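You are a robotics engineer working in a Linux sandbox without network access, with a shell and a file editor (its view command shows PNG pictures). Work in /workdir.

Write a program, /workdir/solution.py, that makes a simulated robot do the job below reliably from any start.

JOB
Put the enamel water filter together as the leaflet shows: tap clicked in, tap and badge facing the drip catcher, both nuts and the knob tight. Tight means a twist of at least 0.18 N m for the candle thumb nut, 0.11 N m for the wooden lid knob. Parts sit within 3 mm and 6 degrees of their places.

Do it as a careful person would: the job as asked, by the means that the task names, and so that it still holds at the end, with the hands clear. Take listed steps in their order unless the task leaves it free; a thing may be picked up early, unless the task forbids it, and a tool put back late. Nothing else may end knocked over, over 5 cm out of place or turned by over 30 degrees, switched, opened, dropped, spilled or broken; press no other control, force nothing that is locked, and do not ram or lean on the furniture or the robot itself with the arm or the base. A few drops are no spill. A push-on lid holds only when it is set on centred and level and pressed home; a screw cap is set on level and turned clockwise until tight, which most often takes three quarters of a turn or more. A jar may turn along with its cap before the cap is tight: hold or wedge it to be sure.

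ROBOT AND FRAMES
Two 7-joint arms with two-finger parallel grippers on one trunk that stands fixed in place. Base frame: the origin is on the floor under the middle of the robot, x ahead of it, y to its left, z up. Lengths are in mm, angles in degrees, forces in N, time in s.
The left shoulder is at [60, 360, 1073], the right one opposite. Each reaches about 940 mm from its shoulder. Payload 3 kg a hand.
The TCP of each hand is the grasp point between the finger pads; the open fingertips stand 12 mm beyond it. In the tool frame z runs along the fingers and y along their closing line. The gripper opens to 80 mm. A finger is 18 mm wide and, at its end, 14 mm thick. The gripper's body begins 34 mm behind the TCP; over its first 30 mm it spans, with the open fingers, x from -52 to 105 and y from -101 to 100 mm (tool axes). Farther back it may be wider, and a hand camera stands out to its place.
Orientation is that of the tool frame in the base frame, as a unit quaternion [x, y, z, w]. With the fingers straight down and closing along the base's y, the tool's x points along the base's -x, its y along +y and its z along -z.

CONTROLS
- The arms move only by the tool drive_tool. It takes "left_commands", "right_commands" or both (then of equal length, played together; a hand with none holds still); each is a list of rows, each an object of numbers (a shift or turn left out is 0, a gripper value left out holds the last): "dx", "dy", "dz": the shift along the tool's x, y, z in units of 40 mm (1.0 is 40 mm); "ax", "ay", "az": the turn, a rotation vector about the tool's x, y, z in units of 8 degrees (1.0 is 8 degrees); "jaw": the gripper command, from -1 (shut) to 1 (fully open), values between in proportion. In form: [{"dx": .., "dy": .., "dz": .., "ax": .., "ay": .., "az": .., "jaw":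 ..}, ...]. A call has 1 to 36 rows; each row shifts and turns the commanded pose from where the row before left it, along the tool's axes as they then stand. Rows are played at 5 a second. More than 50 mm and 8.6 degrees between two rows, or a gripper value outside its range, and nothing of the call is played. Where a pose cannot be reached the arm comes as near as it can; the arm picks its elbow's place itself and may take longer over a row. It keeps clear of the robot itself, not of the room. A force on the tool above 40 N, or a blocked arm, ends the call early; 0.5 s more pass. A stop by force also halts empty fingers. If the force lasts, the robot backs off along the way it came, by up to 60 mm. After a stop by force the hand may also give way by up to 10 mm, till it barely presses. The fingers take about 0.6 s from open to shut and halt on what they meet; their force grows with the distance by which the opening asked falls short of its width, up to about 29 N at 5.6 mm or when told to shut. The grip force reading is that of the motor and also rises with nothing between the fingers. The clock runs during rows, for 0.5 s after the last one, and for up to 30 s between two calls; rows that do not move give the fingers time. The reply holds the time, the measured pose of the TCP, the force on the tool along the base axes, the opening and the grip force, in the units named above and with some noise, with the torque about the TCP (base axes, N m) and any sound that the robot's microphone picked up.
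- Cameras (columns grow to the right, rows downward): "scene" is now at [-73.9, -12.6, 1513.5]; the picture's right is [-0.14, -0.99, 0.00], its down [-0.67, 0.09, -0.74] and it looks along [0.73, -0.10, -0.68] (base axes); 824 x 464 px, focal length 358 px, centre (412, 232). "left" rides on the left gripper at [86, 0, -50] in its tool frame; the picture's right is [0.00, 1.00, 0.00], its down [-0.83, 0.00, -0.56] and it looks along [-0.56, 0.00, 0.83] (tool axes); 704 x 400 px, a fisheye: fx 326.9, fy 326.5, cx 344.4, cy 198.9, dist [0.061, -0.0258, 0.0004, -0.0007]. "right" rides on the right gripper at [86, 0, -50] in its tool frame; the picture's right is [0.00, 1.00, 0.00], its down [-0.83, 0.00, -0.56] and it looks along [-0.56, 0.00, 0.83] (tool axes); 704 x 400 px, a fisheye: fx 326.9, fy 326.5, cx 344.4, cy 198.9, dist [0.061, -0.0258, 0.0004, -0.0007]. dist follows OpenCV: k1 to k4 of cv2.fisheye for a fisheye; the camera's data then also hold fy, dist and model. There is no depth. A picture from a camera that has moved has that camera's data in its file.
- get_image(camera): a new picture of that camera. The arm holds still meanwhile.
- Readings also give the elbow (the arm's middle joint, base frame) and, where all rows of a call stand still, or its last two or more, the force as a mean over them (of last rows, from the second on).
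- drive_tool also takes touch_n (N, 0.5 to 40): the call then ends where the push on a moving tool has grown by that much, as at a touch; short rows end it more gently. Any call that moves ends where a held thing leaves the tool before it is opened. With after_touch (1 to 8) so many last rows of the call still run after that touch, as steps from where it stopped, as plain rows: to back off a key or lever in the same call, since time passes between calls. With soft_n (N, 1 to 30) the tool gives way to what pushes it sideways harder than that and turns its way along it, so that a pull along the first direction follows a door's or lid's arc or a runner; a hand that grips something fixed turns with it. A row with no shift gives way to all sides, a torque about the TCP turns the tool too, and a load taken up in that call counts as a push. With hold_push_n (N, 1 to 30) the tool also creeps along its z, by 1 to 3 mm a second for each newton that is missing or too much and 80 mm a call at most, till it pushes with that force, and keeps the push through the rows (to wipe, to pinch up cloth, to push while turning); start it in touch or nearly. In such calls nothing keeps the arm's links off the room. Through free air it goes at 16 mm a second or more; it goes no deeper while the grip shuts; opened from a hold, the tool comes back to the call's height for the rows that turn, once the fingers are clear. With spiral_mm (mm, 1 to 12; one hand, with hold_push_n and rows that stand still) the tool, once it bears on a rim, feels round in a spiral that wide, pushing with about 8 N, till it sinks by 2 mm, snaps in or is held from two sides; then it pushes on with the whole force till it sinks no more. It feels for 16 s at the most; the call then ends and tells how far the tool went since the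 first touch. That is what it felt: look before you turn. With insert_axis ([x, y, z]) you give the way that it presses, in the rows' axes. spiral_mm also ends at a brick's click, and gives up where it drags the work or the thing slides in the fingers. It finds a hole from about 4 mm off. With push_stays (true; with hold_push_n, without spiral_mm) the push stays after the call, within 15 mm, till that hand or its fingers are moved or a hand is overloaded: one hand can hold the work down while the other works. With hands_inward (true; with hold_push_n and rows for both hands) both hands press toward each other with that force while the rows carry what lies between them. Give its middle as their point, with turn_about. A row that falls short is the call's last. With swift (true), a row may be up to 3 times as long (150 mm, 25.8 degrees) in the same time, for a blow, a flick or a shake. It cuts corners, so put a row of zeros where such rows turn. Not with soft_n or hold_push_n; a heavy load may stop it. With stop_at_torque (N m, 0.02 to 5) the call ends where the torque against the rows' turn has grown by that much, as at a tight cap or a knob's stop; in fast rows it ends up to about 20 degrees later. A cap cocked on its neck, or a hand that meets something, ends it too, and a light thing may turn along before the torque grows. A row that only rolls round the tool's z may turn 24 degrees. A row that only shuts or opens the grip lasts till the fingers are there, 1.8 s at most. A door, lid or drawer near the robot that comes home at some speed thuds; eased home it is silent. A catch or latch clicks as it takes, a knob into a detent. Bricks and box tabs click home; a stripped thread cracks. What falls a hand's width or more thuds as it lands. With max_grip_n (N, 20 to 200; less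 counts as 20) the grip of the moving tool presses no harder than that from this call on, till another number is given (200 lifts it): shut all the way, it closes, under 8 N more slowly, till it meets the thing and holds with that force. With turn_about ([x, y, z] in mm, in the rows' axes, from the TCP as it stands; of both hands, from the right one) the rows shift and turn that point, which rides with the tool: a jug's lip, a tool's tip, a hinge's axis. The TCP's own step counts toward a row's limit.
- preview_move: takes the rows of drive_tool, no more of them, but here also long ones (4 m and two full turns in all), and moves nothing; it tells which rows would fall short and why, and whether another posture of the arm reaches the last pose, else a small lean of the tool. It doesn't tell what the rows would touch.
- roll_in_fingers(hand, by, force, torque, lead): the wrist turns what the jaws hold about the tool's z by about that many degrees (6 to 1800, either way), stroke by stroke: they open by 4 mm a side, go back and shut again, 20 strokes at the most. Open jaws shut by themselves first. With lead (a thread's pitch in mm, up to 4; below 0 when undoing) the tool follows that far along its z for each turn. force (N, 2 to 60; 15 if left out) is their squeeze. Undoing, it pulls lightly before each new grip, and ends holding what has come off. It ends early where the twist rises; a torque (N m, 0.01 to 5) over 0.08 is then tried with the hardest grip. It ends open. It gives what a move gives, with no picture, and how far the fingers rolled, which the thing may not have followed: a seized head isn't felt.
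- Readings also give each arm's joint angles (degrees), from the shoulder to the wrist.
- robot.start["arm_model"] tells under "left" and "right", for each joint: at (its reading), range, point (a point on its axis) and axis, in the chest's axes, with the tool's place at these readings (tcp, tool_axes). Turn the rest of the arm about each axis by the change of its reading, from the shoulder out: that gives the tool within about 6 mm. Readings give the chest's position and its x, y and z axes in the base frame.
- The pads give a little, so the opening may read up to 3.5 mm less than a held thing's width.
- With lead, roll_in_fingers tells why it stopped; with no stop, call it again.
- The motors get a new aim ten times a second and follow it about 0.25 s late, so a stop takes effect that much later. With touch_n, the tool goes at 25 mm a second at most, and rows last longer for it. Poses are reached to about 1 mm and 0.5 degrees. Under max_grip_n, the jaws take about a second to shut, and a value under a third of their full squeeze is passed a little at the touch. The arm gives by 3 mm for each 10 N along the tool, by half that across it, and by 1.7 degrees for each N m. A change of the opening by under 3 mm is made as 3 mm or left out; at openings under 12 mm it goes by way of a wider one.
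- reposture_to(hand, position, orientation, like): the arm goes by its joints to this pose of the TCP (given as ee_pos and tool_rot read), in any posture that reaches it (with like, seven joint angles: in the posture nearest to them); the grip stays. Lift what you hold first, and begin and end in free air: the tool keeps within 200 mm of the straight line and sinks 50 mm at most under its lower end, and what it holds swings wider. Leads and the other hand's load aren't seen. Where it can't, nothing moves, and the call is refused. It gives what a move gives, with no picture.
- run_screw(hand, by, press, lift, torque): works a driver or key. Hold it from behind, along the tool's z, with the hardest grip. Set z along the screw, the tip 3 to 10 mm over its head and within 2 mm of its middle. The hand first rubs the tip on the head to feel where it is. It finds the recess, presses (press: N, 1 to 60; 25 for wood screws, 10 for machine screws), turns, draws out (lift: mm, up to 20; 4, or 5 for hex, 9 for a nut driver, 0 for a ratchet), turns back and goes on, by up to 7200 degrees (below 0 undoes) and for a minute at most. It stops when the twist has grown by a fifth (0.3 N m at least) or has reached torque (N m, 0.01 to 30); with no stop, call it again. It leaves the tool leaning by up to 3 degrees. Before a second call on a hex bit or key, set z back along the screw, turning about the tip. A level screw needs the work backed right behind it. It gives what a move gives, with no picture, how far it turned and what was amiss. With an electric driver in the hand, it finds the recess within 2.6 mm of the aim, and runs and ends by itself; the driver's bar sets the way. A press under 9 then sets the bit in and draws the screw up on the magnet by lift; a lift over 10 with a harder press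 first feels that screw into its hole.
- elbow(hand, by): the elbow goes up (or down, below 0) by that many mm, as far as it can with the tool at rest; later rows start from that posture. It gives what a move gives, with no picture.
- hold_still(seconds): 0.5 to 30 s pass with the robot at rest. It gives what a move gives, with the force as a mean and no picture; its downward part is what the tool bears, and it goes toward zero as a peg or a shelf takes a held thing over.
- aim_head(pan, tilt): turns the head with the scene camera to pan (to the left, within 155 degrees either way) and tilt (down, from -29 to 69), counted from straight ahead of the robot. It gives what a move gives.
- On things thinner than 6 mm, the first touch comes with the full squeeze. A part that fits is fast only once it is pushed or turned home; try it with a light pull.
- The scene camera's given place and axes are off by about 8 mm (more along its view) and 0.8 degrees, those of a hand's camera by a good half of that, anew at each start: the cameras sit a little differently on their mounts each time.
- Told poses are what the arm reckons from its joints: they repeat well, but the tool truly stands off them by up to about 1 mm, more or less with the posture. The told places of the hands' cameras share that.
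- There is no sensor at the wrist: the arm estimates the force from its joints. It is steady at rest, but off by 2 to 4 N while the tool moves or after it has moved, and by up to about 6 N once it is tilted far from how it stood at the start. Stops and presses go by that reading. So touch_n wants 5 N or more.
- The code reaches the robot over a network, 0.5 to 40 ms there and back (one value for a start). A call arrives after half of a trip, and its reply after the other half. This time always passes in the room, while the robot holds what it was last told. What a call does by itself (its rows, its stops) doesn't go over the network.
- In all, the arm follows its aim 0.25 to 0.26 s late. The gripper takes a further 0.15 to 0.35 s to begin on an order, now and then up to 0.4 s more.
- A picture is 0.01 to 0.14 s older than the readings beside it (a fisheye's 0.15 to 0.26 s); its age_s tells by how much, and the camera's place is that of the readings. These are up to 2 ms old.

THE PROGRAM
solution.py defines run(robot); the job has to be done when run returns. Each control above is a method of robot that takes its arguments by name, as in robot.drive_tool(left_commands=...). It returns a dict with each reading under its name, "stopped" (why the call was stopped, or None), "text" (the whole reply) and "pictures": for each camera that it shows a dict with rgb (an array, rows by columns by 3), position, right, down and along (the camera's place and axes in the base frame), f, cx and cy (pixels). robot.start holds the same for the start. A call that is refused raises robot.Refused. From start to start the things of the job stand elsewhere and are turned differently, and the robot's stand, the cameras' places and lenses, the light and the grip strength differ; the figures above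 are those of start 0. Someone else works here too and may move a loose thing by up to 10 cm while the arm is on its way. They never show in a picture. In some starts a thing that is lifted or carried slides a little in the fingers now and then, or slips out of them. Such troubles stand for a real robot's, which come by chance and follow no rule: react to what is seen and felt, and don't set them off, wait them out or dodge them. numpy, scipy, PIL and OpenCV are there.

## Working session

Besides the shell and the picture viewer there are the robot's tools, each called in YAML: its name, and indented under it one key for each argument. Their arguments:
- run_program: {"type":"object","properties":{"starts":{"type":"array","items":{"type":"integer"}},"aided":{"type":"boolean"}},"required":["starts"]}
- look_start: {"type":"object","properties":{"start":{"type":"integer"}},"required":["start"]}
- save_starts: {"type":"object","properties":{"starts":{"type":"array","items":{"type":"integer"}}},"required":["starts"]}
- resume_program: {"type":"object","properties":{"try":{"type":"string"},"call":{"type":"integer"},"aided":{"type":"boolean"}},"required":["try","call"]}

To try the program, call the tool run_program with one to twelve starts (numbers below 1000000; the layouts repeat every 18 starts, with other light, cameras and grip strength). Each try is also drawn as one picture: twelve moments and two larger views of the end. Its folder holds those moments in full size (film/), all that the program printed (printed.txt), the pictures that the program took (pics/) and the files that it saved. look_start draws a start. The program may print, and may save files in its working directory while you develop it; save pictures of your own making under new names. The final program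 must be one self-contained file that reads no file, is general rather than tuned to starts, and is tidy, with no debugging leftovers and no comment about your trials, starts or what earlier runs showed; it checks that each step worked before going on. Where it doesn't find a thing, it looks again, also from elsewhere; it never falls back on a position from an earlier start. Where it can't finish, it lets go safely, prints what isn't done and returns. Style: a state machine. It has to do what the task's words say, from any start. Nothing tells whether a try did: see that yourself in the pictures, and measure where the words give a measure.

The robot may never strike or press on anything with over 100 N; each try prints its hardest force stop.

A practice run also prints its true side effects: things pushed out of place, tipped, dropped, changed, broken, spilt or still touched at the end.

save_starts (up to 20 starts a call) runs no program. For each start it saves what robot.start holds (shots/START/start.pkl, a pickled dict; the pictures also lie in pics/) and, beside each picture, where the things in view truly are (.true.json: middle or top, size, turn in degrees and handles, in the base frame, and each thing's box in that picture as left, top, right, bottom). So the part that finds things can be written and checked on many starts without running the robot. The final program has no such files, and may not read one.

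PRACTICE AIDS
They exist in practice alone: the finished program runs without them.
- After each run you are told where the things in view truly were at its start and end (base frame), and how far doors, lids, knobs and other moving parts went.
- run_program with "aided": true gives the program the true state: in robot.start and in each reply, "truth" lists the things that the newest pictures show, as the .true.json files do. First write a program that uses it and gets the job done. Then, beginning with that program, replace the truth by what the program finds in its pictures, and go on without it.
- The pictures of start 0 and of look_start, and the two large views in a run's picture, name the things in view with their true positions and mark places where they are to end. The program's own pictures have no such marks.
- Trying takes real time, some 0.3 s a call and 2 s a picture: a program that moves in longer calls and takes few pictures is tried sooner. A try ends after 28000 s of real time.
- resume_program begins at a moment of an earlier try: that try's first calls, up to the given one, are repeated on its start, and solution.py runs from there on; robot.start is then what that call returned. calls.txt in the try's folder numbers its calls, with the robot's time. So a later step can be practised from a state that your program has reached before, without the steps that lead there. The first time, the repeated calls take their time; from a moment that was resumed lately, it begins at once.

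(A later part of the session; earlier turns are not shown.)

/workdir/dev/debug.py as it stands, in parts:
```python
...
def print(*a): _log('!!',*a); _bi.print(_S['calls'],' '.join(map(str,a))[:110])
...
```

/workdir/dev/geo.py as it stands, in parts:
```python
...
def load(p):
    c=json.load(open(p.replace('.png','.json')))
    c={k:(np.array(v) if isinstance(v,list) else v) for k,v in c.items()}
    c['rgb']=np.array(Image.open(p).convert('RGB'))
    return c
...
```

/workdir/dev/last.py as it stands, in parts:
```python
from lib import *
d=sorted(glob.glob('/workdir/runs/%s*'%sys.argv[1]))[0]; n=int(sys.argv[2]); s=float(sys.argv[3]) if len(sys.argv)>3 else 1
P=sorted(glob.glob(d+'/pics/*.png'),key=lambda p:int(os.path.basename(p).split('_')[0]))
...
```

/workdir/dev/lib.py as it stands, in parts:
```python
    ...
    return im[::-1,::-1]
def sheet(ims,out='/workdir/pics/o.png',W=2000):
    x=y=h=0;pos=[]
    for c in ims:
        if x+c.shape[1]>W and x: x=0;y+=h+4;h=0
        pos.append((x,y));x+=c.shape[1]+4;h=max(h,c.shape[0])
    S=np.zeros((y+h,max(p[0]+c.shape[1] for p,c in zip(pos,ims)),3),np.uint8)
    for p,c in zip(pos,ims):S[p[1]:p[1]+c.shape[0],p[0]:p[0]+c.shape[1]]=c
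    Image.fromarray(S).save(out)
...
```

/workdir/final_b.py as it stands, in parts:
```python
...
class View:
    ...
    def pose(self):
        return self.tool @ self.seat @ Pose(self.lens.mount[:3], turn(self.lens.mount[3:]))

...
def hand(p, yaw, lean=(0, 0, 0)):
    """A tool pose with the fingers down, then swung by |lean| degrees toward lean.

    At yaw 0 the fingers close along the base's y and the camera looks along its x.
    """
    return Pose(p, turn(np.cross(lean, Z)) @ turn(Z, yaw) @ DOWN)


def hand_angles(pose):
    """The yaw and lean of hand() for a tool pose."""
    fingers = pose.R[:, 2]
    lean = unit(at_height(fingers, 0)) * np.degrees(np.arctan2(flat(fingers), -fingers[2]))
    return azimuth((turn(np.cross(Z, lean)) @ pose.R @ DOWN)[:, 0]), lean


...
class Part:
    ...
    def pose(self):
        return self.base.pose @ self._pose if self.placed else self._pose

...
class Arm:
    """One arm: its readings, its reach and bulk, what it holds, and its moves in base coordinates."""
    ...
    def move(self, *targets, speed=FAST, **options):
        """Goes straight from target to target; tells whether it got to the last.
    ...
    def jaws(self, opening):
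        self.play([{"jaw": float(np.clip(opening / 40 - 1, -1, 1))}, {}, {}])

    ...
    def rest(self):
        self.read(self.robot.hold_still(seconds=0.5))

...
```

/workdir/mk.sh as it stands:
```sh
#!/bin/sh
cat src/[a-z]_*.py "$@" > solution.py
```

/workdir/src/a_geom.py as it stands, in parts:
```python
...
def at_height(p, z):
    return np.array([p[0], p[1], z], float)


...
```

run_program:
  starts: [3006,3007,3008,3009,3010,3011,3012,3013,3014,3015,3016,3017]

```text
start 3006: the program ran to its end; ended at 1821 s after 1066 calls; force stops 0; side effects: none; picture: runs/074_start3006/film.png
truly, at the start (base frame, mm): oak filter stand middle [812.0, -127.0, 767.0], turned -88.0 degrees; drip catcher middle [629.0, 91.0, 741.0], turned -79.0 degrees; enamel tank middle [853.0, 143.0, 790.0], turned -139.0 degrees; enamel top chamber middle [807.0, -337.0, 790.0], turned -89.0 degrees; candle seal middle [595.0, -37.0, 735.0], turned -99.0 degrees; filter candle middle [656.0, -389.0, 766.0], turned -82.0 degrees; candle seal middle [804.0, -525.0, 735.0], turned 121.0 degrees; filter candle middle [887.0, -560.0, 766.0], turned -118.0 degrees; enamel lid middle [816.0, 416.0, 755.0], turned 157.0 degrees; push-in tap middle [686.0, 185.0, 772.0], turned -109.0 degrees; candle thumb nut middle [608.0, -241.0, 737.0], turned -161.0 degrees; candle thumb nut middle [741.0, -558.0, 737.0], turned -172.0 degrees; wooden lid knob middle [673.0, -605.0, 741.0], turned -35.0 degrees; tap rest middle [679.0, 188.0, 742.0], turned -109.0 degrees
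truly, at the end (base frame, mm): oak filter stand middle [663.0, -84.0, 767.0], turned -91.0 degrees; drip catcher middle [559.0, -84.0, 755.0], turned -91.0 degrees; enamel tank middle [707.0, -84.0, 856.0], turned -91.0 degrees; enamel top chamber middle [706.0, -84.0, 966.0], turned -91.0 degrees; enamel lid middle [705.0, -83.0, 1044.0], turned 123.0 degrees; push-in tap middle [589.0, -82.0, 837.0], turned -91.0 degrees; wooden lid knob middle [705.0, -83.0, 1070.0], turned -66.0 degrees; bean packet middle [728.0, 640.0, 750.0], turned -6.0 degrees
truly, parts that move: yellow mailer right inner wall turns from 90 (shut) to 0 (open) degrees: 0 at the start, 0 to 0 on the way, 0 at the end
place_stand: the fingers did not close on the candle seal
The water filter is put together.

start 3007: the program ran to its end; ended at 2474 s after 1432 calls; force stops 0; side effects: none; picture: runs/074_start3007/film.png
truly, at the start (base frame, mm): oak filter stand middle [769.0, 41.0, 767.0], turned -87.0 degrees; drip catcher middle [574.0, 310.0, 741.0], turned -89.0 degrees; enamel tank middle [818.0, 308.0, 790.0], turned -106.0 degrees; enamel top chamber middle [833.0, -172.0, 790.0], turned -92.0 degrees; candle seal middle [583.0, -61.0, 735.0], turned 13.0 degrees; filter candle middle [738.0, -372.0, 766.0], turned -11.0 degrees; candle seal middle [674.0, -234.0, 735.0], turned -14.0 degrees; filter candle middle [627.0, -134.0, 766.0], turned -55.0 degrees; enamel lid middle [745.0, 581.0, 755.0], turned 152.0 degrees; push-in tap middle [615.0, 412.0, 772.0], turned -104.0 degrees; candle thumb nut middle [585.0, 23.0, 737.0], turned -75.0 degrees; candle thumb nut middle [635.0, -373.0, 737.0], turned 100.0 degrees; wooden lid knob middle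 [866.0, -330.0, 741.0], turned 96.0 degrees; tap rest middle [607.0, 414.0, 742.0], turned -104.0 degrees
truly, at the end (base frame, mm): oak filter stand middle [665.0, 11.0, 767.0], turned -83.0 degrees; drip catcher middle [561.0, -1.0, 755.0], turned -83.0 degrees; enamel tank middle [708.0, 17.0, 856.0], turned -83.0 degrees; enamel top chamber middle [708.0, 15.0, 966.0], turned -82.0 degrees; enamel lid middle [708.0, 15.0, 1044.0], turned 85.0 degrees; push-in tap middle [591.0, 3.0, 837.0], turned -83.0 degrees; wooden lid knob middle [708.0, 15.0, 1070.0], turned -133.0 degrees; tap rest middle [607.0, 414.0, 742.0], turned -104.0 degrees
truly, parts that move: yellow mailer right inner wall turns from 90 (shut) to 0 (open) degrees: 0 at the start, 0 to 0 on the way, 0 at the end
fit_knob: the lid knob is no longer in the fingers
fit_knob: the lid knob does not find its thread
fit_knob: the lid knob does not find its thread
recover: the lid knob is no longer in the fingers
The water filter is put together.

start 3008: the program ran to its end; ended at 1973 s after 1151 calls; force stops 0; side effects: none; picture: runs/074_start3008/film.png
truly, at the start (base frame, mm): oak filter stand middle [791.0, 102.0, 767.0], turned -86.0 degrees; drip catcher middle [563.0, 249.0, 741.0], turned -82.0 degrees; enamel tank middle [886.0, 333.0, 790.0], turned -86.0 degrees; enamel top chamber middle [929.0, -167.0, 790.0], turned -32.0 degrees; candle seal middle [552.0, -81.0, 735.0], turned -156.0 degrees; filter candle middle [931.0, -332.0, 766.0], turned -50.0 degrees; candle seal middle [632.0, -358.0, 735.0], turned -169.0 degrees; filter candle middle [575.0, -230.0, 766.0], turned -107.0 degrees; enamel lid middle [827.0, 582.0, 755.0], turned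 94.0 degrees; push-in tap middle [721.0, 326.0, 772.0], turned -127.0 degrees; candle thumb nut middle [591.0, 131.0, 737.0], turned 1.0 degrees; candle thumb nut middle [718.0, -118.0, 737.0], turned 2.0 degrees; wooden lid knob middle [774.0, -216.0, 741.0], turned -166.0 degrees; tap rest middle [714.0, 331.0, 742.0], turned -127.0 degrees
truly, at the end (base frame, mm): oak filter stand middle [663.0, -34.0, 767.0], turned -88.0 degrees; drip catcher middle [560.0, -38.0, 755.0], turned -88.0 degrees; enamel tank middle [708.0, -33.0, 856.0], turned -88.0 degrees; enamel top chamber middle [707.0, -33.0, 966.0], turned -88.0 degrees; enamel lid middle [707.0, -32.0, 1044.0], turned 19.0 degrees; push-in tap middle [589.0, -37.0, 837.0], turned -88.0 degrees; wooden lid knob middle [707.0, -32.0, 1070.0], turned -166.0 degrees; tap rest middle [714.0, 331.0, 742.0], turned -127.0 degrees
place_candles: the filter candle is no longer in the fingers
The water filter is put together.

start 3009: the program ran to its end; ended at 1690 s after 1031 calls; force stops 0; side effects: none; picture: runs/074_start3009/film.png
truly, at the start (base frame, mm): oak filter stand middle [749.0, -21.0, 767.0], turned -86.0 degrees; drip catcher middle [644.0, 161.0, 741.0], turned -108.0 degrees; enamel tank middle [867.0, 218.0, 790.0], turned -79.0 degrees; enamel top chamber middle [886.0, -240.0, 790.0], turned -1.0 degrees; candle seal middle [680.0, -347.0, 735.0], turned 58.0 degrees; filter candle middle [733.0, -210.0, 766.0], turned -129.0 degrees; candle seal middle [753.0, -481.0, 735.0], turned 164.0 degrees; filter candle middle [592.0, -249.0, 766.0], turned 36.0 degrees; enamel lid middle [799.0, 433.0, 755.0], turned 178.0 degrees; push-in tap middle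 [682.0, 292.0, 772.0], turned -95.0 degrees; candle thumb nut middle [619.0, -171.0, 737.0], turned -117.0 degrees; candle thumb nut middle [626.0, -448.0, 737.0], turned 77.0 degrees; wooden lid knob middle [755.0, -311.0, 741.0], turned 12.0 degrees; tap rest middle [674.0, 293.0, 742.0], turned -95.0 degrees
truly, at the end (base frame, mm): oak filter stand middle [665.0, -27.0, 767.0], turned -89.0 degrees; drip catcher middle [561.0, -27.0, 755.0], turned 91.0 degrees; enamel tank middle [709.0, -26.0, 856.0], turned -89.0 degrees; enamel top chamber middle [707.0, -26.0, 966.0], turned -89.0 degrees; enamel lid middle [708.0, -27.0, 1044.0], turned 116.0 degrees; push-in tap middle [591.0, -28.0, 837.0], turned -89.0 degrees; wooden lid knob middle [708.0, -27.0, 1070.0], turned 24.0 degrees; tap rest middle [674.0, 293.0, 742.0], turned -95.0 degrees; bean packet middle [728.0, 740.0, 750.0], turned -6.0 degrees
The water filter is put together.

start 3010: the program ran to its end; ended at 1834 s after 1090 calls; force stops 0; side effects: none; picture: runs/074_start3010/film.png
truly, at the start (base frame, mm): oak filter stand middle [776.0, -110.0, 767.0], turned -90.0 degrees; drip catcher middle [625.0, 61.0, 741.0], turned 67.0 degrees; enamel tank middle [876.0, 120.0, 790.0], turned -103.0 degrees; enamel top chamber middle [875.0, -346.0, 790.0], turned -160.0 degrees; candle seal middle [596.0, -253.0, 735.0], turned 95.0 degrees; filter candle middle [655.0, -370.0, 766.0], turned -133.0 degrees; candle seal middle [841.0, -493.0, 735.0], turned -144.0 degrees; filter candle middle [691.0, -502.0, 766.0], turned 140.0 degrees; enamel lid middle [722.0, 355.0, 755.0], turned -79.0 degrees; push-in tap middle [607.0, 177.0, 772.0], turned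 -112.0 degrees; candle thumb nut middle [591.0, -189.0, 737.0], turned 30.0 degrees; candle thumb nut middle [573.0, -468.0, 737.0], turned -126.0 degrees; wooden lid knob middle [613.0, -611.0, 741.0], turned -79.0 degrees; tap rest middle [600.0, 180.0, 742.0], turned -112.0 degrees
truly, at the end (base frame, mm): oak filter stand middle [663.0, -110.0, 767.0], turned -90.0 degrees; drip catcher middle [559.0, -110.0, 755.0], turned 91.0 degrees; enamel tank middle [707.0, -110.0, 856.0], turned -88.0 degrees; enamel top chamber middle [706.0, -110.0, 966.0], turned -90.0 degrees; enamel lid middle [706.0, -108.0, 1044.0], turned -177.0 degrees; push-in tap middle [588.0, -113.0, 837.0], turned -88.0 degrees; wooden lid knob middle [706.0, -108.0, 1070.0], turned -87.0 degrees; bean packet middle [728.0, 640.0, 750.0], turned -6.0 degrees
truly, parts that move: yellow mailer right inner wall turns from 90 (shut) to 0 (open) degrees: 0 at the start, 0 to 0 on the way, 0 at the end
The water filter is put together.

start 3011: the program ran to its end; ended at 1204 s after 769 calls; force stops 0; side effects: none; picture: runs/074_start3011/film.png
truly, at the start (base frame, mm): oak filter stand middle [776.0, 90.0, 767.0], turned -90.0 degrees; drip catcher middle [608.0, 270.0, 741.0], turned 20.0 degrees; enamel tank middle [803.0, 307.0, 790.0], turned -92.0 degrees; enamel top chamber middle [889.0, -171.0, 790.0], turned -21.0 degrees; candle seal middle [651.0, -84.0, 735.0], turned -33.0 degrees; filter candle middle [582.0, -45.0, 766.0], turned -119.0 degrees; candle seal middle [583.0, 157.0, 735.0], turned 59.0 degrees; filter candle middle [628.0, -154.0, 766.0], turned -41.0 degrees; enamel lid middle [801.0, 549.0, 755.0], turned -135.0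 degrees; push-in tap middle [624.0, 451.0, 772.0], turned -92.0 degrees; candle thumb nut middle [728.0, -194.0, 737.0], turned 9.0 degrees; candle thumb nut middle [617.0, -340.0, 737.0], turned -172.0 degrees; wooden lid knob middle [691.0, -311.0, 741.0], turned 60.0 degrees; tap rest middle [616.0, 451.0, 742.0], turned -92.0 degrees
truly, at the end (base frame, mm): oak filter stand middle [662.0, -6.0, 767.0], turned -89.0 degrees; drip catcher middle [559.0, -8.0, 755.0], turned -88.0 degrees; enamel tank middle [705.0, -5.0, 856.0], turned -88.0 degrees; enamel top chamber middle [705.0, -5.0, 966.0], turned -88.0 degrees; filter candle middle [794.0, -383.0, 766.0], turned -89.0 degrees; filter candle middle [631.0, -240.0, 766.0], turned 18.0 degrees; enamel lid middle [801.0, 549.0, 755.0], turned -135.0 degrees; push-in tap middle [587.0, -9.0, 837.0], turned -88.0 degrees; candle thumb nut middle [728.0, -194.0, 737.0], turned 9.0 degrees; candle thumb nut middle [617.0, -340.0, 737.0], turned -172.0 degrees; wooden lid knob middle [691.0, -311.0, 741.0], turned 60.0 degrees; tap rest middle [616.0, 451.0, 742.0], turned -92.0 degrees
place_seals: the candle seal is no longer in the fingers
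place_seals: no hand can take the candle seal to its place
place_seals: no hand can take the candle seal to its place
place_seals: no hand can take the candle seal to its place
place_seals: no hand can take the candle seal to its place
place_seals: no hand can take the candle seal to its place
Not done: lid, filter candle, filter candle, lid knob, thumb nut, thumb nut, candle seal

start 3012: the program ran to its end; ended at 1714 s after 1029 calls; force stops 0; side effects: none; picture: runs/074_start3012/film.png
truly, at the start (base frame, mm): oak filter stand middle [740.0, -28.0, 767.0], turned -88.0 degrees; drip catcher middle [601.0, 232.0, 741.0], turned -86.0 degrees; enamel tank middle [865.0, 210.0, 790.0], turned -83.0 degrees; enamel top chamber middle [850.0, -284.0, 790.0], turned -152.0 degrees; candle seal middle [653.0, -296.0, 735.0], turned -96.0 degrees; filter candle middle [587.0, -467.0, 766.0], turned -152.0 degrees; candle seal middle [582.0, -176.0, 735.0], turned -58.0 degrees; filter candle middle [644.0, -238.0, 766.0], turned -172.0 degrees; enamel lid middle [728.0, 513.0, 755.0], turned 140.0 degrees; push-in tap middle [690.0, 333.0, 772.0], turned -59.0 degrees; candle thumb nut middle [573.0, -238.0, 737.0], turned -45.0 degrees; candle thumb nut middle [693.0, -387.0, 737.0], turned -96.0 degrees; wooden lid knob middle [561.0, -66.0, 741.0], turned 89.0 degrees; tap rest middle [684.0, 329.0, 742.0], turned -59.0 degrees
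truly, at the end (base frame, mm): oak filter stand middle [664.0, -38.0, 767.0], turned -89.0 degrees; drip catcher middle [560.0, -38.0, 755.0], turned -89.0 degrees; enamel tank middle [708.0, -37.0, 856.0], turned -90.0 degrees; enamel top chamber middle [707.0, -36.0, 966.0], turned -89.0 degrees; enamel lid middle [709.0, -37.0, 1044.0], turned 73.0 degrees; push-in tap middle [590.0, -37.0, 837.0], turned -90.0 degrees; wooden lid knob middle [709.0, -37.0, 1070.0], turned 66.0 degrees; tap rest middle [684.0, 329.0, 742.0], turned -59.0 degrees; bean packet middle [728.0, 740.0, 750.0], turned -6.0 degrees
truly, parts that move: yellow mailer right inner wall turns from 90 (shut) to 0 (open) degrees: 0 at the start, 0 to 0 on the way, 0 at the end
The water filter is put together.

start 3013: the program ran to its end; ended at 1793 s after 1033 calls; force stops 0; side effects: none; picture: runs/074_start3013/film.png
truly, at the start (base frame, mm): oak filter stand middle [820.0, 33.0, 767.0], turned -94.0 degrees; drip catcher middle [687.0, 280.0, 741.0], turned -136.0 degrees; enamel tank middle [839.0, 280.0, 790.0], turned -91.0 degrees; enamel top chamber middle [816.0, -210.0, 790.0], turned -87.0 degrees; candle seal middle [571.0, -114.0, 735.0], turned 109.0 degrees; filter candle middle [654.0, -122.0, 766.0], turned -153.0 degrees; candle seal middle [854.0, -342.0, 735.0], turned -156.0 degrees; filter candle middle [648.0, -346.0, 766.0], turned 51.0 degrees; enamel lid middle [824.0, 542.0, 755.0], turned -45.0 degrees; push-in tap middle [695.0, 371.0, 772.0], turned -81.0 degrees; candle thumb nut middle [628.0, 8.0, 737.0], turned -14.0 degrees; candle thumb nut middle [648.0, -280.0, 737.0], turned -67.0 degrees; wooden lid knob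 middle [665.0, -412.0, 741.0], turned 74.0 degrees; tap rest middle [687.0, 370.0, 742.0], turned -81.0 degrees
truly, at the end (base frame, mm): oak filter stand middle [665.0, 21.0, 767.0], turned -90.0 degrees; drip catcher middle [561.0, 21.0, 755.0], turned -89.0 degrees; enamel tank middle [709.0, 22.0, 856.0], turned -89.0 degrees; enamel top chamber middle [709.0, 23.0, 966.0], turned -88.0 degrees; enamel lid middle [710.0, 23.0, 1044.0], turned -151.0 degrees; push-in tap middle [591.0, 19.0, 837.0], turned -89.0 degrees; wooden lid knob middle [710.0, 23.0, 1070.0], turned 14.0 degrees; tap rest middle [687.0, 370.0, 742.0], turned -81.0 degrees
The water filter is put together.

start 3014: the program ran to its end; ended at 1739 s after 1018 calls; force stops 0; side effects: none; picture: runs/074_start3014/film.png
truly, at the start (base frame, mm): oak filter stand middle [839.0, -13.0, 767.0], turned -89.0 degrees; drip catcher middle [606.0, 187.0, 741.0], turned 172.0 degrees; enamel tank middle [774.0, 247.0, 790.0], turned -88.0 degrees; enamel top chamber middle [823.0, -265.0, 790.0], turned 14.0 degrees; candle seal middle [612.0, 67.0, 735.0], turned 45.0 degrees; filter candle middle [575.0, -214.0, 766.0], turned -79.0 degrees; candle seal middle [677.0, -346.0, 735.0], turned -164.0 degrees; filter candle middle [762.0, -420.0, 766.0], turned 123.0 degrees; enamel lid middle [795.0, 502.0, 755.0], turned 156.0 degrees; push-in tap middle [615.0, 327.0, 772.0], turned -55.0 degrees; candle thumb nut middle [570.0, -293.0, 737.0], turned 125.0 degrees; candle thumb nut middle [774.0, -519.0, 737.0], turned -26.0 degrees; wooden lid knob middle [612.0, -123.0, 741.0], turned -91.0 degrees; tap rest middle [609.0, 322.0, 742.0], turned -55.0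 degrees
truly, at the end (base frame, mm): oak filter stand middle [663.0, -50.0, 767.0], turned -90.0 degrees; drip catcher middle [559.0, -50.0, 755.0], turned 90.0 degrees; enamel tank middle [707.0, -50.0, 856.0], turned -91.0 degrees; enamel top chamber middle [705.0, -50.0, 966.0], turned -89.0 degrees; enamel lid middle [705.0, -49.0, 1044.0], turned 123.0 degrees; push-in tap middle [589.0, -48.0, 837.0], turned -91.0 degrees; wooden lid knob middle [705.0, -49.0, 1070.0], turned -94.0 degrees; tap rest middle [609.0, 322.0, 742.0], turned -55.0 degrees; bean packet middle [728.0, 740.0, 750.0], turned -6.0 degrees
truly, parts that move: yellow mailer right inner wall turns from 90 (shut) to 0 (open) degrees: 0 at the start, 0 to 0 on the way, 0 at the end
The water filter is put together.

start 3015: the program ran to its end; ended at 1762 s after 1055 calls; force stops 0; side effects: none; picture: runs/074_start3015/film.png
truly, at the start (base frame, mm): oak filter stand middle [789.0, 26.0, 767.0], turned -87.0 degrees; drip catcher middle [655.0, 213.0, 741.0], turned 94.0 degrees; enamel tank middle [839.0, 309.0, 790.0], turned -84.0 degrees; enamel top chamber middle [838.0, -227.0, 790.0], turned -89.0 degrees; candle seal middle [586.0, -8.0, 735.0], turned -139.0 degrees; filter candle middle [662.0, -444.0, 766.0], turned 154.0 degrees; candle seal middle [646.0, -130.0, 735.0], turned 10.0 degrees; filter candle middle [814.0, -369.0, 766.0], turned -21.0 degrees; enamel lid middle [715.0, 551.0, 755.0], turned 62.0 degrees; push-in tap middle [645.0, 323.0, 772.0], turned -112.0 degrees; candle thumb nut middle [688.0, -184.0, 737.0], turned 60.0 degrees; candle thumb nut middle [558.0, 110.0, 737.0], turned 139.0 degrees; wooden lid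 knob middle [633.0, -294.0, 741.0], turned -173.0 degrees; tap rest middle [638.0, 326.0, 742.0], turned -112.0 degrees
truly, at the end (base frame, mm): oak filter stand middle [666.0, -38.0, 767.0], turned -83.0 degrees; drip catcher middle [562.0, -50.0, 755.0], turned 97.0 degrees; enamel tank middle [709.0, -33.0, 856.0], turned -81.0 degrees; enamel top chamber middle [709.0, -34.0, 966.0], turned -85.0 degrees; enamel lid middle [710.0, -34.0, 1044.0], turned -1.0 degrees; push-in tap middle [592.0, -50.0, 837.0], turned -81.0 degrees; wooden lid knob middle [710.0, -34.0, 1070.0], turned -101.0 degrees; tap rest middle [638.0, 326.0, 742.0], turned -112.0 degrees
truly, parts that move: yellow mailer right inner wall turns from 90 (shut) to 0 (open) degrees: 0 at the start, 0 to 0 on the way, 0 at the end
The water filter is put together.

start 3016: the program ran to its end; ended at 1821 s after 1065 calls; force stops 0; side effects: none; picture: runs/074_start3016/film.png
truly, at the start (base frame, mm): oak filter stand middle [783.0, -73.0, 767.0], turned -91.0 degrees; drip catcher middle [611.0, 91.0, 741.0], turned -144.0 degrees; enamel tank middle [826.0, 149.0, 790.0], turned -101.0 degrees; enamel top chamber middle [879.0, -331.0, 790.0], turned 122.0 degrees; candle seal middle [589.0, -83.0, 735.0], turned 172.0 degrees; filter candle middle [668.0, -244.0, 766.0], turned -163.0 degrees; candle seal middle [579.0, -167.0, 735.0], turned -37.0 degrees; filter candle middle [679.0, -487.0, 766.0], turned -26.0 degrees; enamel lid middle [775.0, 420.0, 755.0], turned 11.0 degrees; push-in tap middle [593.0, 279.0, 772.0], turned -110.0 degrees; candle thumb nut middle [566.0, -454.0, 737.0], turned 146.0 degrees; candle thumb nut middle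 [898.0, -517.0, 737.0], turned 115.0 degrees; wooden lid knob middle [628.0, -323.0, 741.0], turned -63.0 degrees; tap rest middle [585.0, 281.0, 742.0], turned -110.0 degrees
truly, at the end (base frame, mm): oak filter stand middle [664.0, -88.0, 767.0], turned -89.0 degrees; drip catcher middle [560.0, -89.0, 755.0], turned 91.0 degrees; enamel tank middle [708.0, -87.0, 856.0], turned -88.0 degrees; enamel top chamber middle [707.0, -87.0, 966.0], turned -91.0 degrees; enamel lid middle [707.0, -87.0, 1044.0], turned -21.0 degrees; push-in tap middle [590.0, -90.0, 837.0], turned -88.0 degrees; wooden lid knob middle [707.0, -87.0, 1070.0], turned -7.0 degrees; tap rest middle [585.0, 281.0, 742.0], turned -110.0 degrees; bean packet middle [728.0, 690.0, 750.0], turned -6.0 degrees
truly, parts that move: yellow mailer right inner wall turns from 90 (shut) to 0 (open) degrees: 0 at the start, 0 to 0 on the way, 0 at the end
The water filter is put together.

start 3017: the program ran to its end; ended at 1901 s after 1130 calls; force stops 0; side effects: none; picture: runs/074_start3017/film.png
truly, at the start (base frame, mm): oak filter stand middle [816.0, -42.0, 767.0], turned -96.0 degrees; drip catcher middle [648.0, 145.0, 741.0], turned -170.0 degrees; enamel tank middle [844.0, 239.0, 790.0], turned -81.0 degrees; enamel top chamber middle [849.0, -312.0, 790.0], turned -128.0 degrees; candle seal middle [590.0, 3.0, 735.0], turned 174.0 degrees; filter candle middle [669.0, -394.0, 766.0], turned 65.0 degrees; candle seal middle [625.0, -135.0, 735.0], turned 73.0 degrees; filter candle middle [729.0, -510.0, 766.0], turned 52.0 degrees; enamel lid middle [810.0, 511.0, 755.0], turned -9.0 degrees; push-in tap middle [603.0, 341.0, 772.0], turned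 -112.0 degrees; candle thumb nut middle [694.0, -284.0, 737.0], turned 0.0 degrees; candle thumb nut middle [592.0, -208.0, 737.0], turned -1.0 degrees; wooden lid knob middle [606.0, -293.0, 741.0], turned -63.0 degrees; tap rest middle [595.0, 344.0, 742.0], turned -112.0 degrees
truly, at the end (base frame, mm): oak filter stand middle [664.0, -32.0, 767.0], turned -91.0 degrees; drip catcher middle [560.0, -30.0, 755.0], turned 89.0 degrees; enamel tank middle [707.0, -32.0, 856.0], turned -90.0 degrees; enamel top chamber middle [707.0, -32.0, 966.0], turned -90.0 degrees; enamel lid middle [708.0, -31.0, 1044.0], turned -77.0 degrees; push-in tap middle [589.0, -32.0, 837.0], turned -90.0 degrees; wooden lid knob middle [708.0, -31.0, 1070.0], turned 109.0 degrees; tap rest middle [595.0, 344.0, 742.0], turned -112.0 degrees; bean packet middle [728.0, 740.0, 750.0], turned -6.0 degrees
truly, parts that move: yellow mailer right inner wall turns from 90 (shut) to 0 (open) degrees: 0 at the start, 0 to 0 on the way, 0 at the end
place_catcher: the drip catcher is no longer in the fingers
The water filter is put together.
```

View /workdir/runs/074_start3011/film.png

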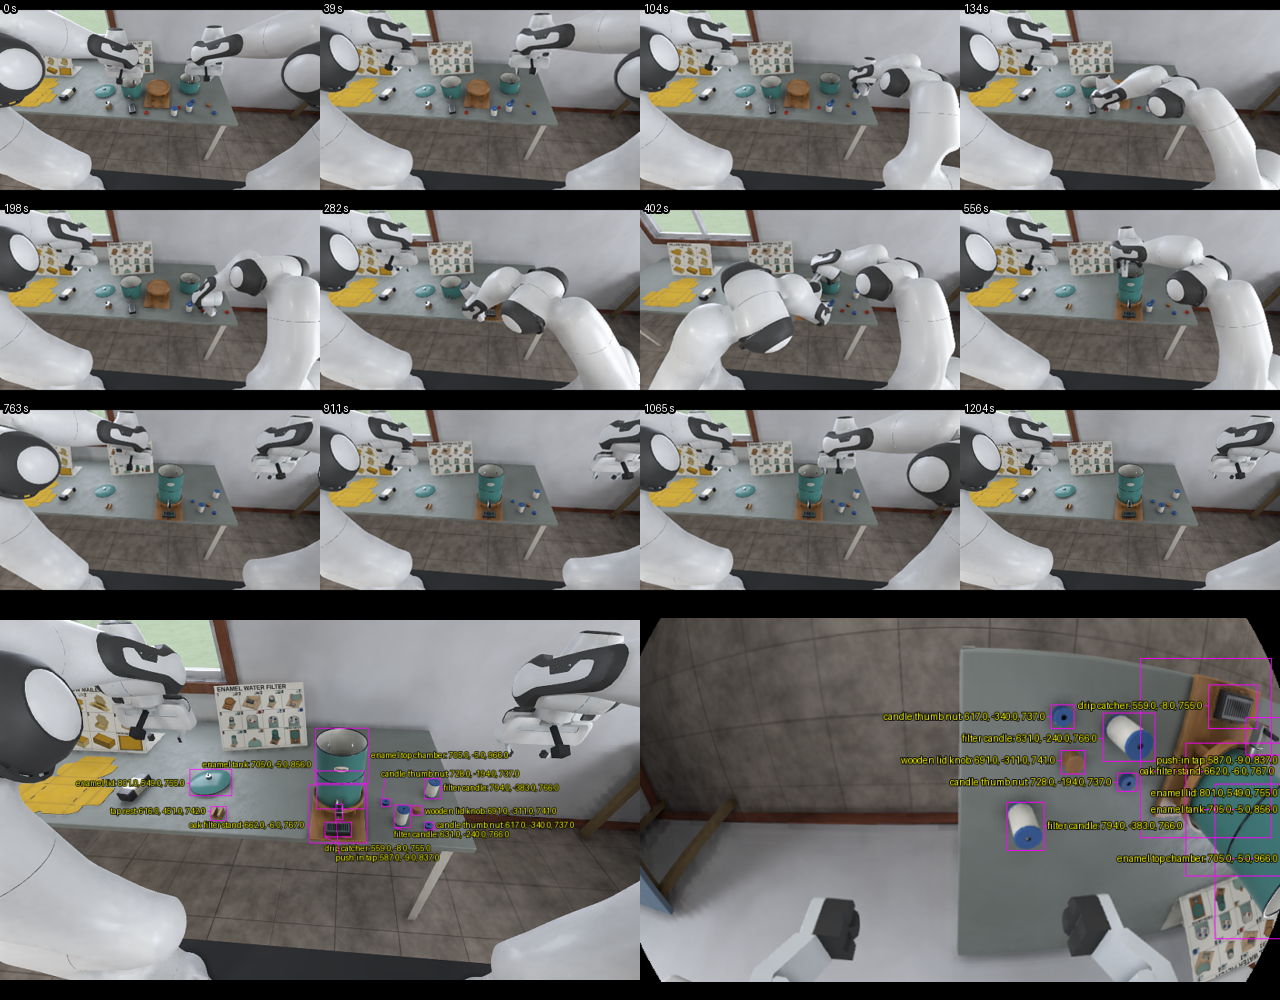

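```bash
cd /workdir; for s in 3011 3007 3006; do echo "# $s"; ls runs/074_start$s/pics | grep -c png; python3 - $s <<'EOF'
import sys,json,glob,os
d='/workdir/runs/074_start%s/pics/'%sys.argv[1]
out=[];last=None
for f in sorted(glob.glob(d+'*.json'),key=lambda f:int(os.path.basename(f).split('_')[0])):
    j=json.load(open(f)); p=j.get('position') or j.get('pos')
    n=os.path.basename(f)[:-5]
    if p and p[1]>380 and p[2]>1130 and p[0]<520: out.append(n)
print(out)
EOF
done; ls runs/074_start3011/pics | tail -4; cat $(ls runs/074_start3011/pics/*.json | tail -1) | cut -c1-400
```

```text
# 3011
168
['006_left', '397_left', '421_left', '503_left', '526_left', '584_left', '607_left', '665_left', '688_left', '746_left', '769_left']
# 3007
164
['006_left', '1057_left', '1177_left', '1307_left']
# 3006
109
['006_left', '064_left']
818_right.json
818_right.png
822_right.json
822_right.png
{"position": [414.7, -12.5, 1059.4], "right": [-0.0189, 0.9998, -0.0017], "down": [0.5865, 0.0124, 0.8099], "along": [0.8097, 0.0143, -0.5866], "f": 326.9, "cx": 344.4, "cy": 198.9, "fy": 326.5, "dist": [0.061, -0.0258, 0.0004, -0.0007], "model": "fisheye", "age_s": 0.189}
```

```bash
cd /workdir; cat > dev/pics.py <<'EOF'
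# pics.py run lo hi [cols] : sheet of the program's own pictures
import sys,glob,os,json,cv2,numpy as np
d=glob.glob('/workdir/runs/%s*'%sys.argv[1])[0]+'/pics/'
if ',' in sys.argv[2]: keep=lambda n:n in map(int,sys.argv[2].split(','))
else: keep=lambda n:int(sys.argv[2])<=n<=int(sys.argv[3])
F=[f for f in sorted(glob.glob(d+'*.png'),key=lambda f:int(os.path.basename(f).split('_')[0])) if keep(int(os.path.basename(f).split('_')[0]))]
cols=int(sys.argv[4]) if len(sys.argv)>4 else 3; W=1260//cols; H=W*400//704; ims=[]
for f in F:
    im=cv2.resize(cv2.imread(f),(W,H),interpolation=cv2.INTER_AREA); p=json.load(open(f[:-4]+'.json'))['position']
    cv2.putText(im,'%s %d,%d,%d'%(os.path.basename(f)[:-4],*p),(4,14),0,0.45,(0,255,255),1); ims.append(im)
while len(ims)%cols: ims.append(ims[0]*0)
cv2.imwrite('/workdir/pics/o.png',np.vstack([np.hstack(ims[i:i+cols]) for i in range(0,len(ims),cols)]))
EOF
python3 dev/pics.py 074_start3011 372 420 4; sed -n '384,397p' runs/074_start3011/calls.txt | tr '\n' ';'
```

```text
384 638.0 s hold_still;385 638.0 s get_image;386 639.1 s drive_tool;387 641.8 s drive_tool;388 642.9 s drive_tool;389 643.9 s hold_still;390 643.9 s get_image;391 646.4 s drive_tool;392 647.4 s hold_still;393 647.4 s get_image;394 651.8 s drive_tool;395 652.8 s hold_still;396 652.8 s get_image;397 655.3 s drive_tool;
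```

View /workdir/pics/o.png

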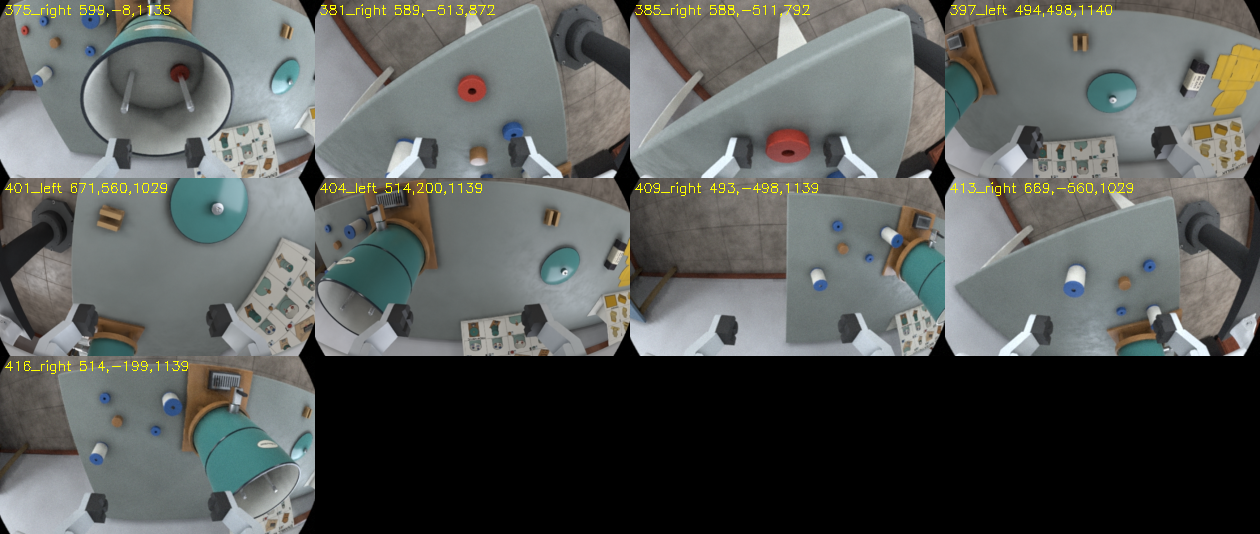

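```bash
cd /workdir; sed -n '355,372p' runs/074_start3011/calls.txt | tr '\n' ';'; cat > dev/x15.py <<'EOF'
def run(robot):
    a=Arm(robot,'right'); print(a.pose.p,a.opening,[l for l in robot.start['text'].splitlines() if l.startswith(('stopped','heard'))])
    a.jaws(80); a.move(hand(at_height(a.pose.p,1090),hand_angles(a.pose)[0]),hand([685,-5,1086],0)); a.rest()
    r=robot.get_image(camera='right')
    for t in r['truth']:
        if 'seal' in t['name']: _bi.print(t['name'],t['centre'],t['tilt'])
EOF
./mk.sh dev/debug.py dev/x15.py
```

```text
355 602.2 s hold_still;356 602.2 s get_image;357 604.7 s drive_tool;358 606.0 s reposture_to;359 607.0 s hold_still;360 607.0 s get_image;361 609.5 s drive_tool;362 610.5 s hold_still;363 610.5 s get_image;364 612.2 s drive_tool;365 614.5 s drive_tool;366 615.4 s drive_tool;367 616.4 s hold_still;368 616.4 s get_image;369 619.0 s drive_tool;370 620.0 s hold_still;371 620.0 s get_image;372 622.5 s drive_tool;
```

```bash
cd /workdir; python3 - <<'EOF'
import glob,os
for s in (3011,3007):
    d='runs/074_start%d/'%s
    C=[l.split() for l in open(d+'calls.txt') if l[0].isdigit()]
    G=[c for c in C if c[-1]=='get_image']
    P=sorted((int(os.path.basename(f).split('_')[0]) for f in glob.glob(d+'pics/*.png')))
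    P=[p for p in P if p>0]
    print(len(G),len(P))
    print([(p,g[0]) for p,g in zip(P,G) if (370<p<400 if s==3011 else 1030<p<1420)])
EOF
sed -n '340,355p' runs/074_start3011/calls.txt | tr '\n' ';'
```

```text
165 165
[(375, '335'), (381, '341'), (385, '345'), (397, '356')]
161 161
[(1035, '974'), (1040, '979'), (1044, '983'), (1057, '995'), (1060, '998'), (1063, '1001'), (1068, '1006'), (1072, '1010'), (1075, '1013'), (1080, '1018'), (1083, '1021'), (1087, '1025'), (1090, '1028'), (1096, '1034'), (1100, '1038'), (1109, '1047'), (1114, '1052'), (1119, '1057'), (1123, '1060'), (1126, '1063'), (1129, '1066'), (1136, '1073'), (1139, '1076'), (1142, '1079'), (1145, '1082'), (1153, '1090'), (1157, '1093'), (1160, '1096'), (1166, '1102'), (1172, '1108'), (1177, '1113'), (1180, '1116'), (1183, '1119'), (1188, '1124'), (1191, '1127'), (1194, '1130'), (1199, '1135'), (1202, '1138'), (1206, '1142'), (1209, '1145'), (1215, '1151'), (1220, '1155'), (1229, '1164'), (1232, '1167'), (1238, '1173'), (1241, '1176'), (1244, '1179'), (1247, '1182'), (1253, '1188'), (1258, '1193'), (1263, '1198'), (1266, '1201'), (1270, '1204'), (1273, '1207'), (1279, '1213'), (1285, '1219'), (1293, '1227'), (1296, '1230'), (1299, '1233'), (1307, '1241'), (1311, '1245'), (1314, '1248'), (1319, '1253'), (1322, '1256'), (1325, '1259'), (1330, '1264'), (1333, '1267'), (1337, '1271'), (1340, '1274'), (1345, '1278'), (1349, '1282'), (1356, '1289'), (1362, '1295'), (1367, '1300')]
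340 573.5 s hold_still;341 573.5 s get_image;342 574.5 s drive_tool;343 580.4 s drive_tool;344 581.5 s hold_still;345 581.5 s get_image;346 582.4 s drive_tool;347 583.3 s drive_tool;348 584.2 s drive_tool;349 585.9 s drive_tool;350 587.4 s drive_tool;351 595.3 s drive_tool;352 597.0 s drive_tool;353 600.2 s drive_tool;354 601.2 s drive_tool;355 602.2 s hold_still;
```

resume_program:
  try: "074_start3011"
  call: 352
  aided: true

```text
start 3011: the program ran to its end; ended at 603 s after 4 calls; force stops 0; side effects: none; picture: runs/075_start3011/film.png
truly, at the start (base frame, mm): oak filter stand middle [776.0, 90.0, 767.0], turned -90.0 degrees; drip catcher middle [608.0, 270.0, 741.0], turned 20.0 degrees; enamel tank middle [803.0, 307.0, 790.0], turned -92.0 degrees; enamel top chamber middle [889.0, -171.0, 790.0], turned -21.0 degrees; candle seal middle [651.0, -84.0, 735.0], turned -33.0 degrees; filter candle middle [582.0, -45.0, 766.0], turned -119.0 degrees; candle seal middle [583.0, 157.0, 735.0], turned 59.0 degrees; filter candle middle [628.0, -154.0, 766.0], turned -41.0 degrees; enamel lid middle [801.0, 549.0, 755.0], turned -135.0 degrees; push-in tap middle [624.0, 451.0, 772.0], turned -92.0 degrees; candle thumb nut middle [728.0, -194.0, 737.0], turned 9.0 degrees; candle thumb nut middle [617.0, -340.0, 737.0], turned -172.0 degrees; wooden lid knob middle [691.0, -311.0, 741.0], turned 60.0 degrees; tap rest middle [616.0, 451.0, 742.0], turned -92.0 degrees
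truly, at the end (base frame, mm): oak filter stand middle [662.0, -6.0, 767.0], turned -89.0 degrees; drip catcher middle [559.0, -8.0, 755.0], turned -88.0 degrees; enamel tank middle [705.0, -5.0, 856.0], turned -88.0 degrees; enamel top chamber middle [705.0, -5.0, 966.0], turned -88.0 degrees; candle seal middle [704.0, 35.0, 925.0], turned -50.0 degrees; filter candle middle [794.0, -383.0, 766.0], turned -89.0 degrees; candle seal middle [697.0, -70.0, 925.0], turned -10.0 degrees; filter candle middle [628.0, -154.0, 766.0], turned -41.0 degrees; enamel lid middle [801.0, 549.0, 755.0], turned -135.0 degrees; push-in tap middle [587.0, -9.0, 837.0], turned -88.0 degrees; candle thumb nut middle [728.0, -194.0, 737.0], turned 9.0 degrees; candle thumb nut middle [617.0, -340.0, 737.0], turned -172.0 degrees; wooden lid knob middle [691.0, -311.0, 741.0], turned 60.0 degrees; tap rest middle [616.0, 451.0, 742.0], turned -92.0 degrees
0 [ 706.5  -43.7 1068.3] 0.0 []
candle seal [704.0, 35.0, 925.0] 0
candle seal [697.0, -70.0, 925.0] 180
```

```bash
cd /workdir; python3 dev/pics.py 074_start3007 1044,1072,1090,1096,1100,1114,1123,1215,1220,1293,1345,1349 0 4; cp pics/o.png pics/o2.png; ls runs/075*/pics; python3 - <<'EOF'
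import cv2,glob
f=sorted(glob.glob('/workdir/runs/075*/pics/*right.png'))[-1]; a=cv2.imread(f); b=cv2.imread('/workdir/pics/o2.png')
import numpy as np
a=cv2.resize(a,(528,300)); a=np.hstack([a,np.zeros((300,b.shape[1]-528,3),np.uint8)])
cv2.imwrite('/workdir/pics/o.png',np.vstack([a,b]))
EOF
```

```text
398_right.json
398_right.png
```

View /workdir/pics/o.png

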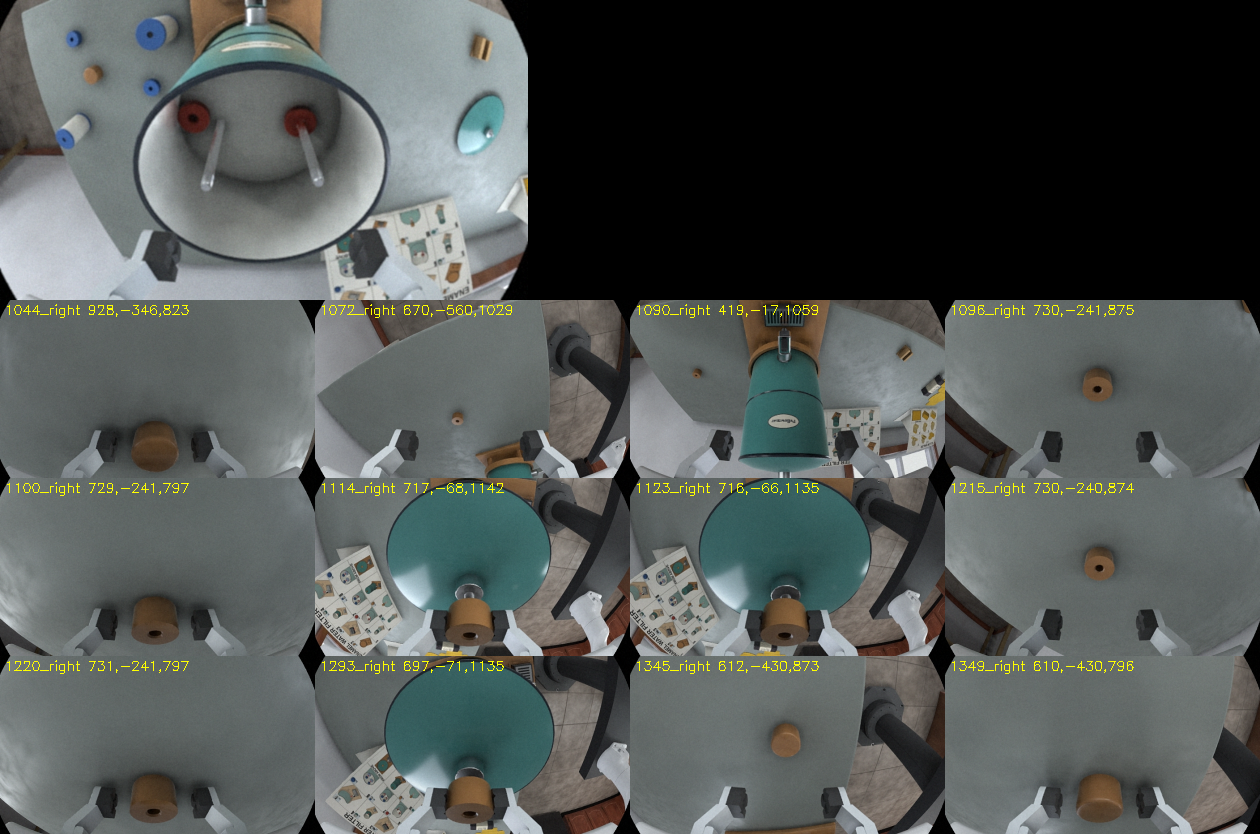

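```bash
cd /workdir && ./mk.sh && python3 dev/unused.py && cmp solution.py final_b.py && echo same && wc -l src/*.py && ls runs | tail -20
```

```text
[] 2129
same
   107 src/a_geom.py
   317 src/b_view.py
   308 src/c_parts.py
   261 src/d_find.py
   169 src/e_arm.py
   203 src/f_plan.py
   304 src/g_work.py
   460 src/h_job.py
  2129 total
070_start1027
071_start1028
072_start1013
072_start1015
072_start1027
072_start2021
073_start1015
074_start3006
074_start3007
074_start3008
074_start3009
074_start3010
074_start3011
074_start3012
074_start3013
074_start3014
074_start3015
074_start3016
074_start3017
075_start3011
```

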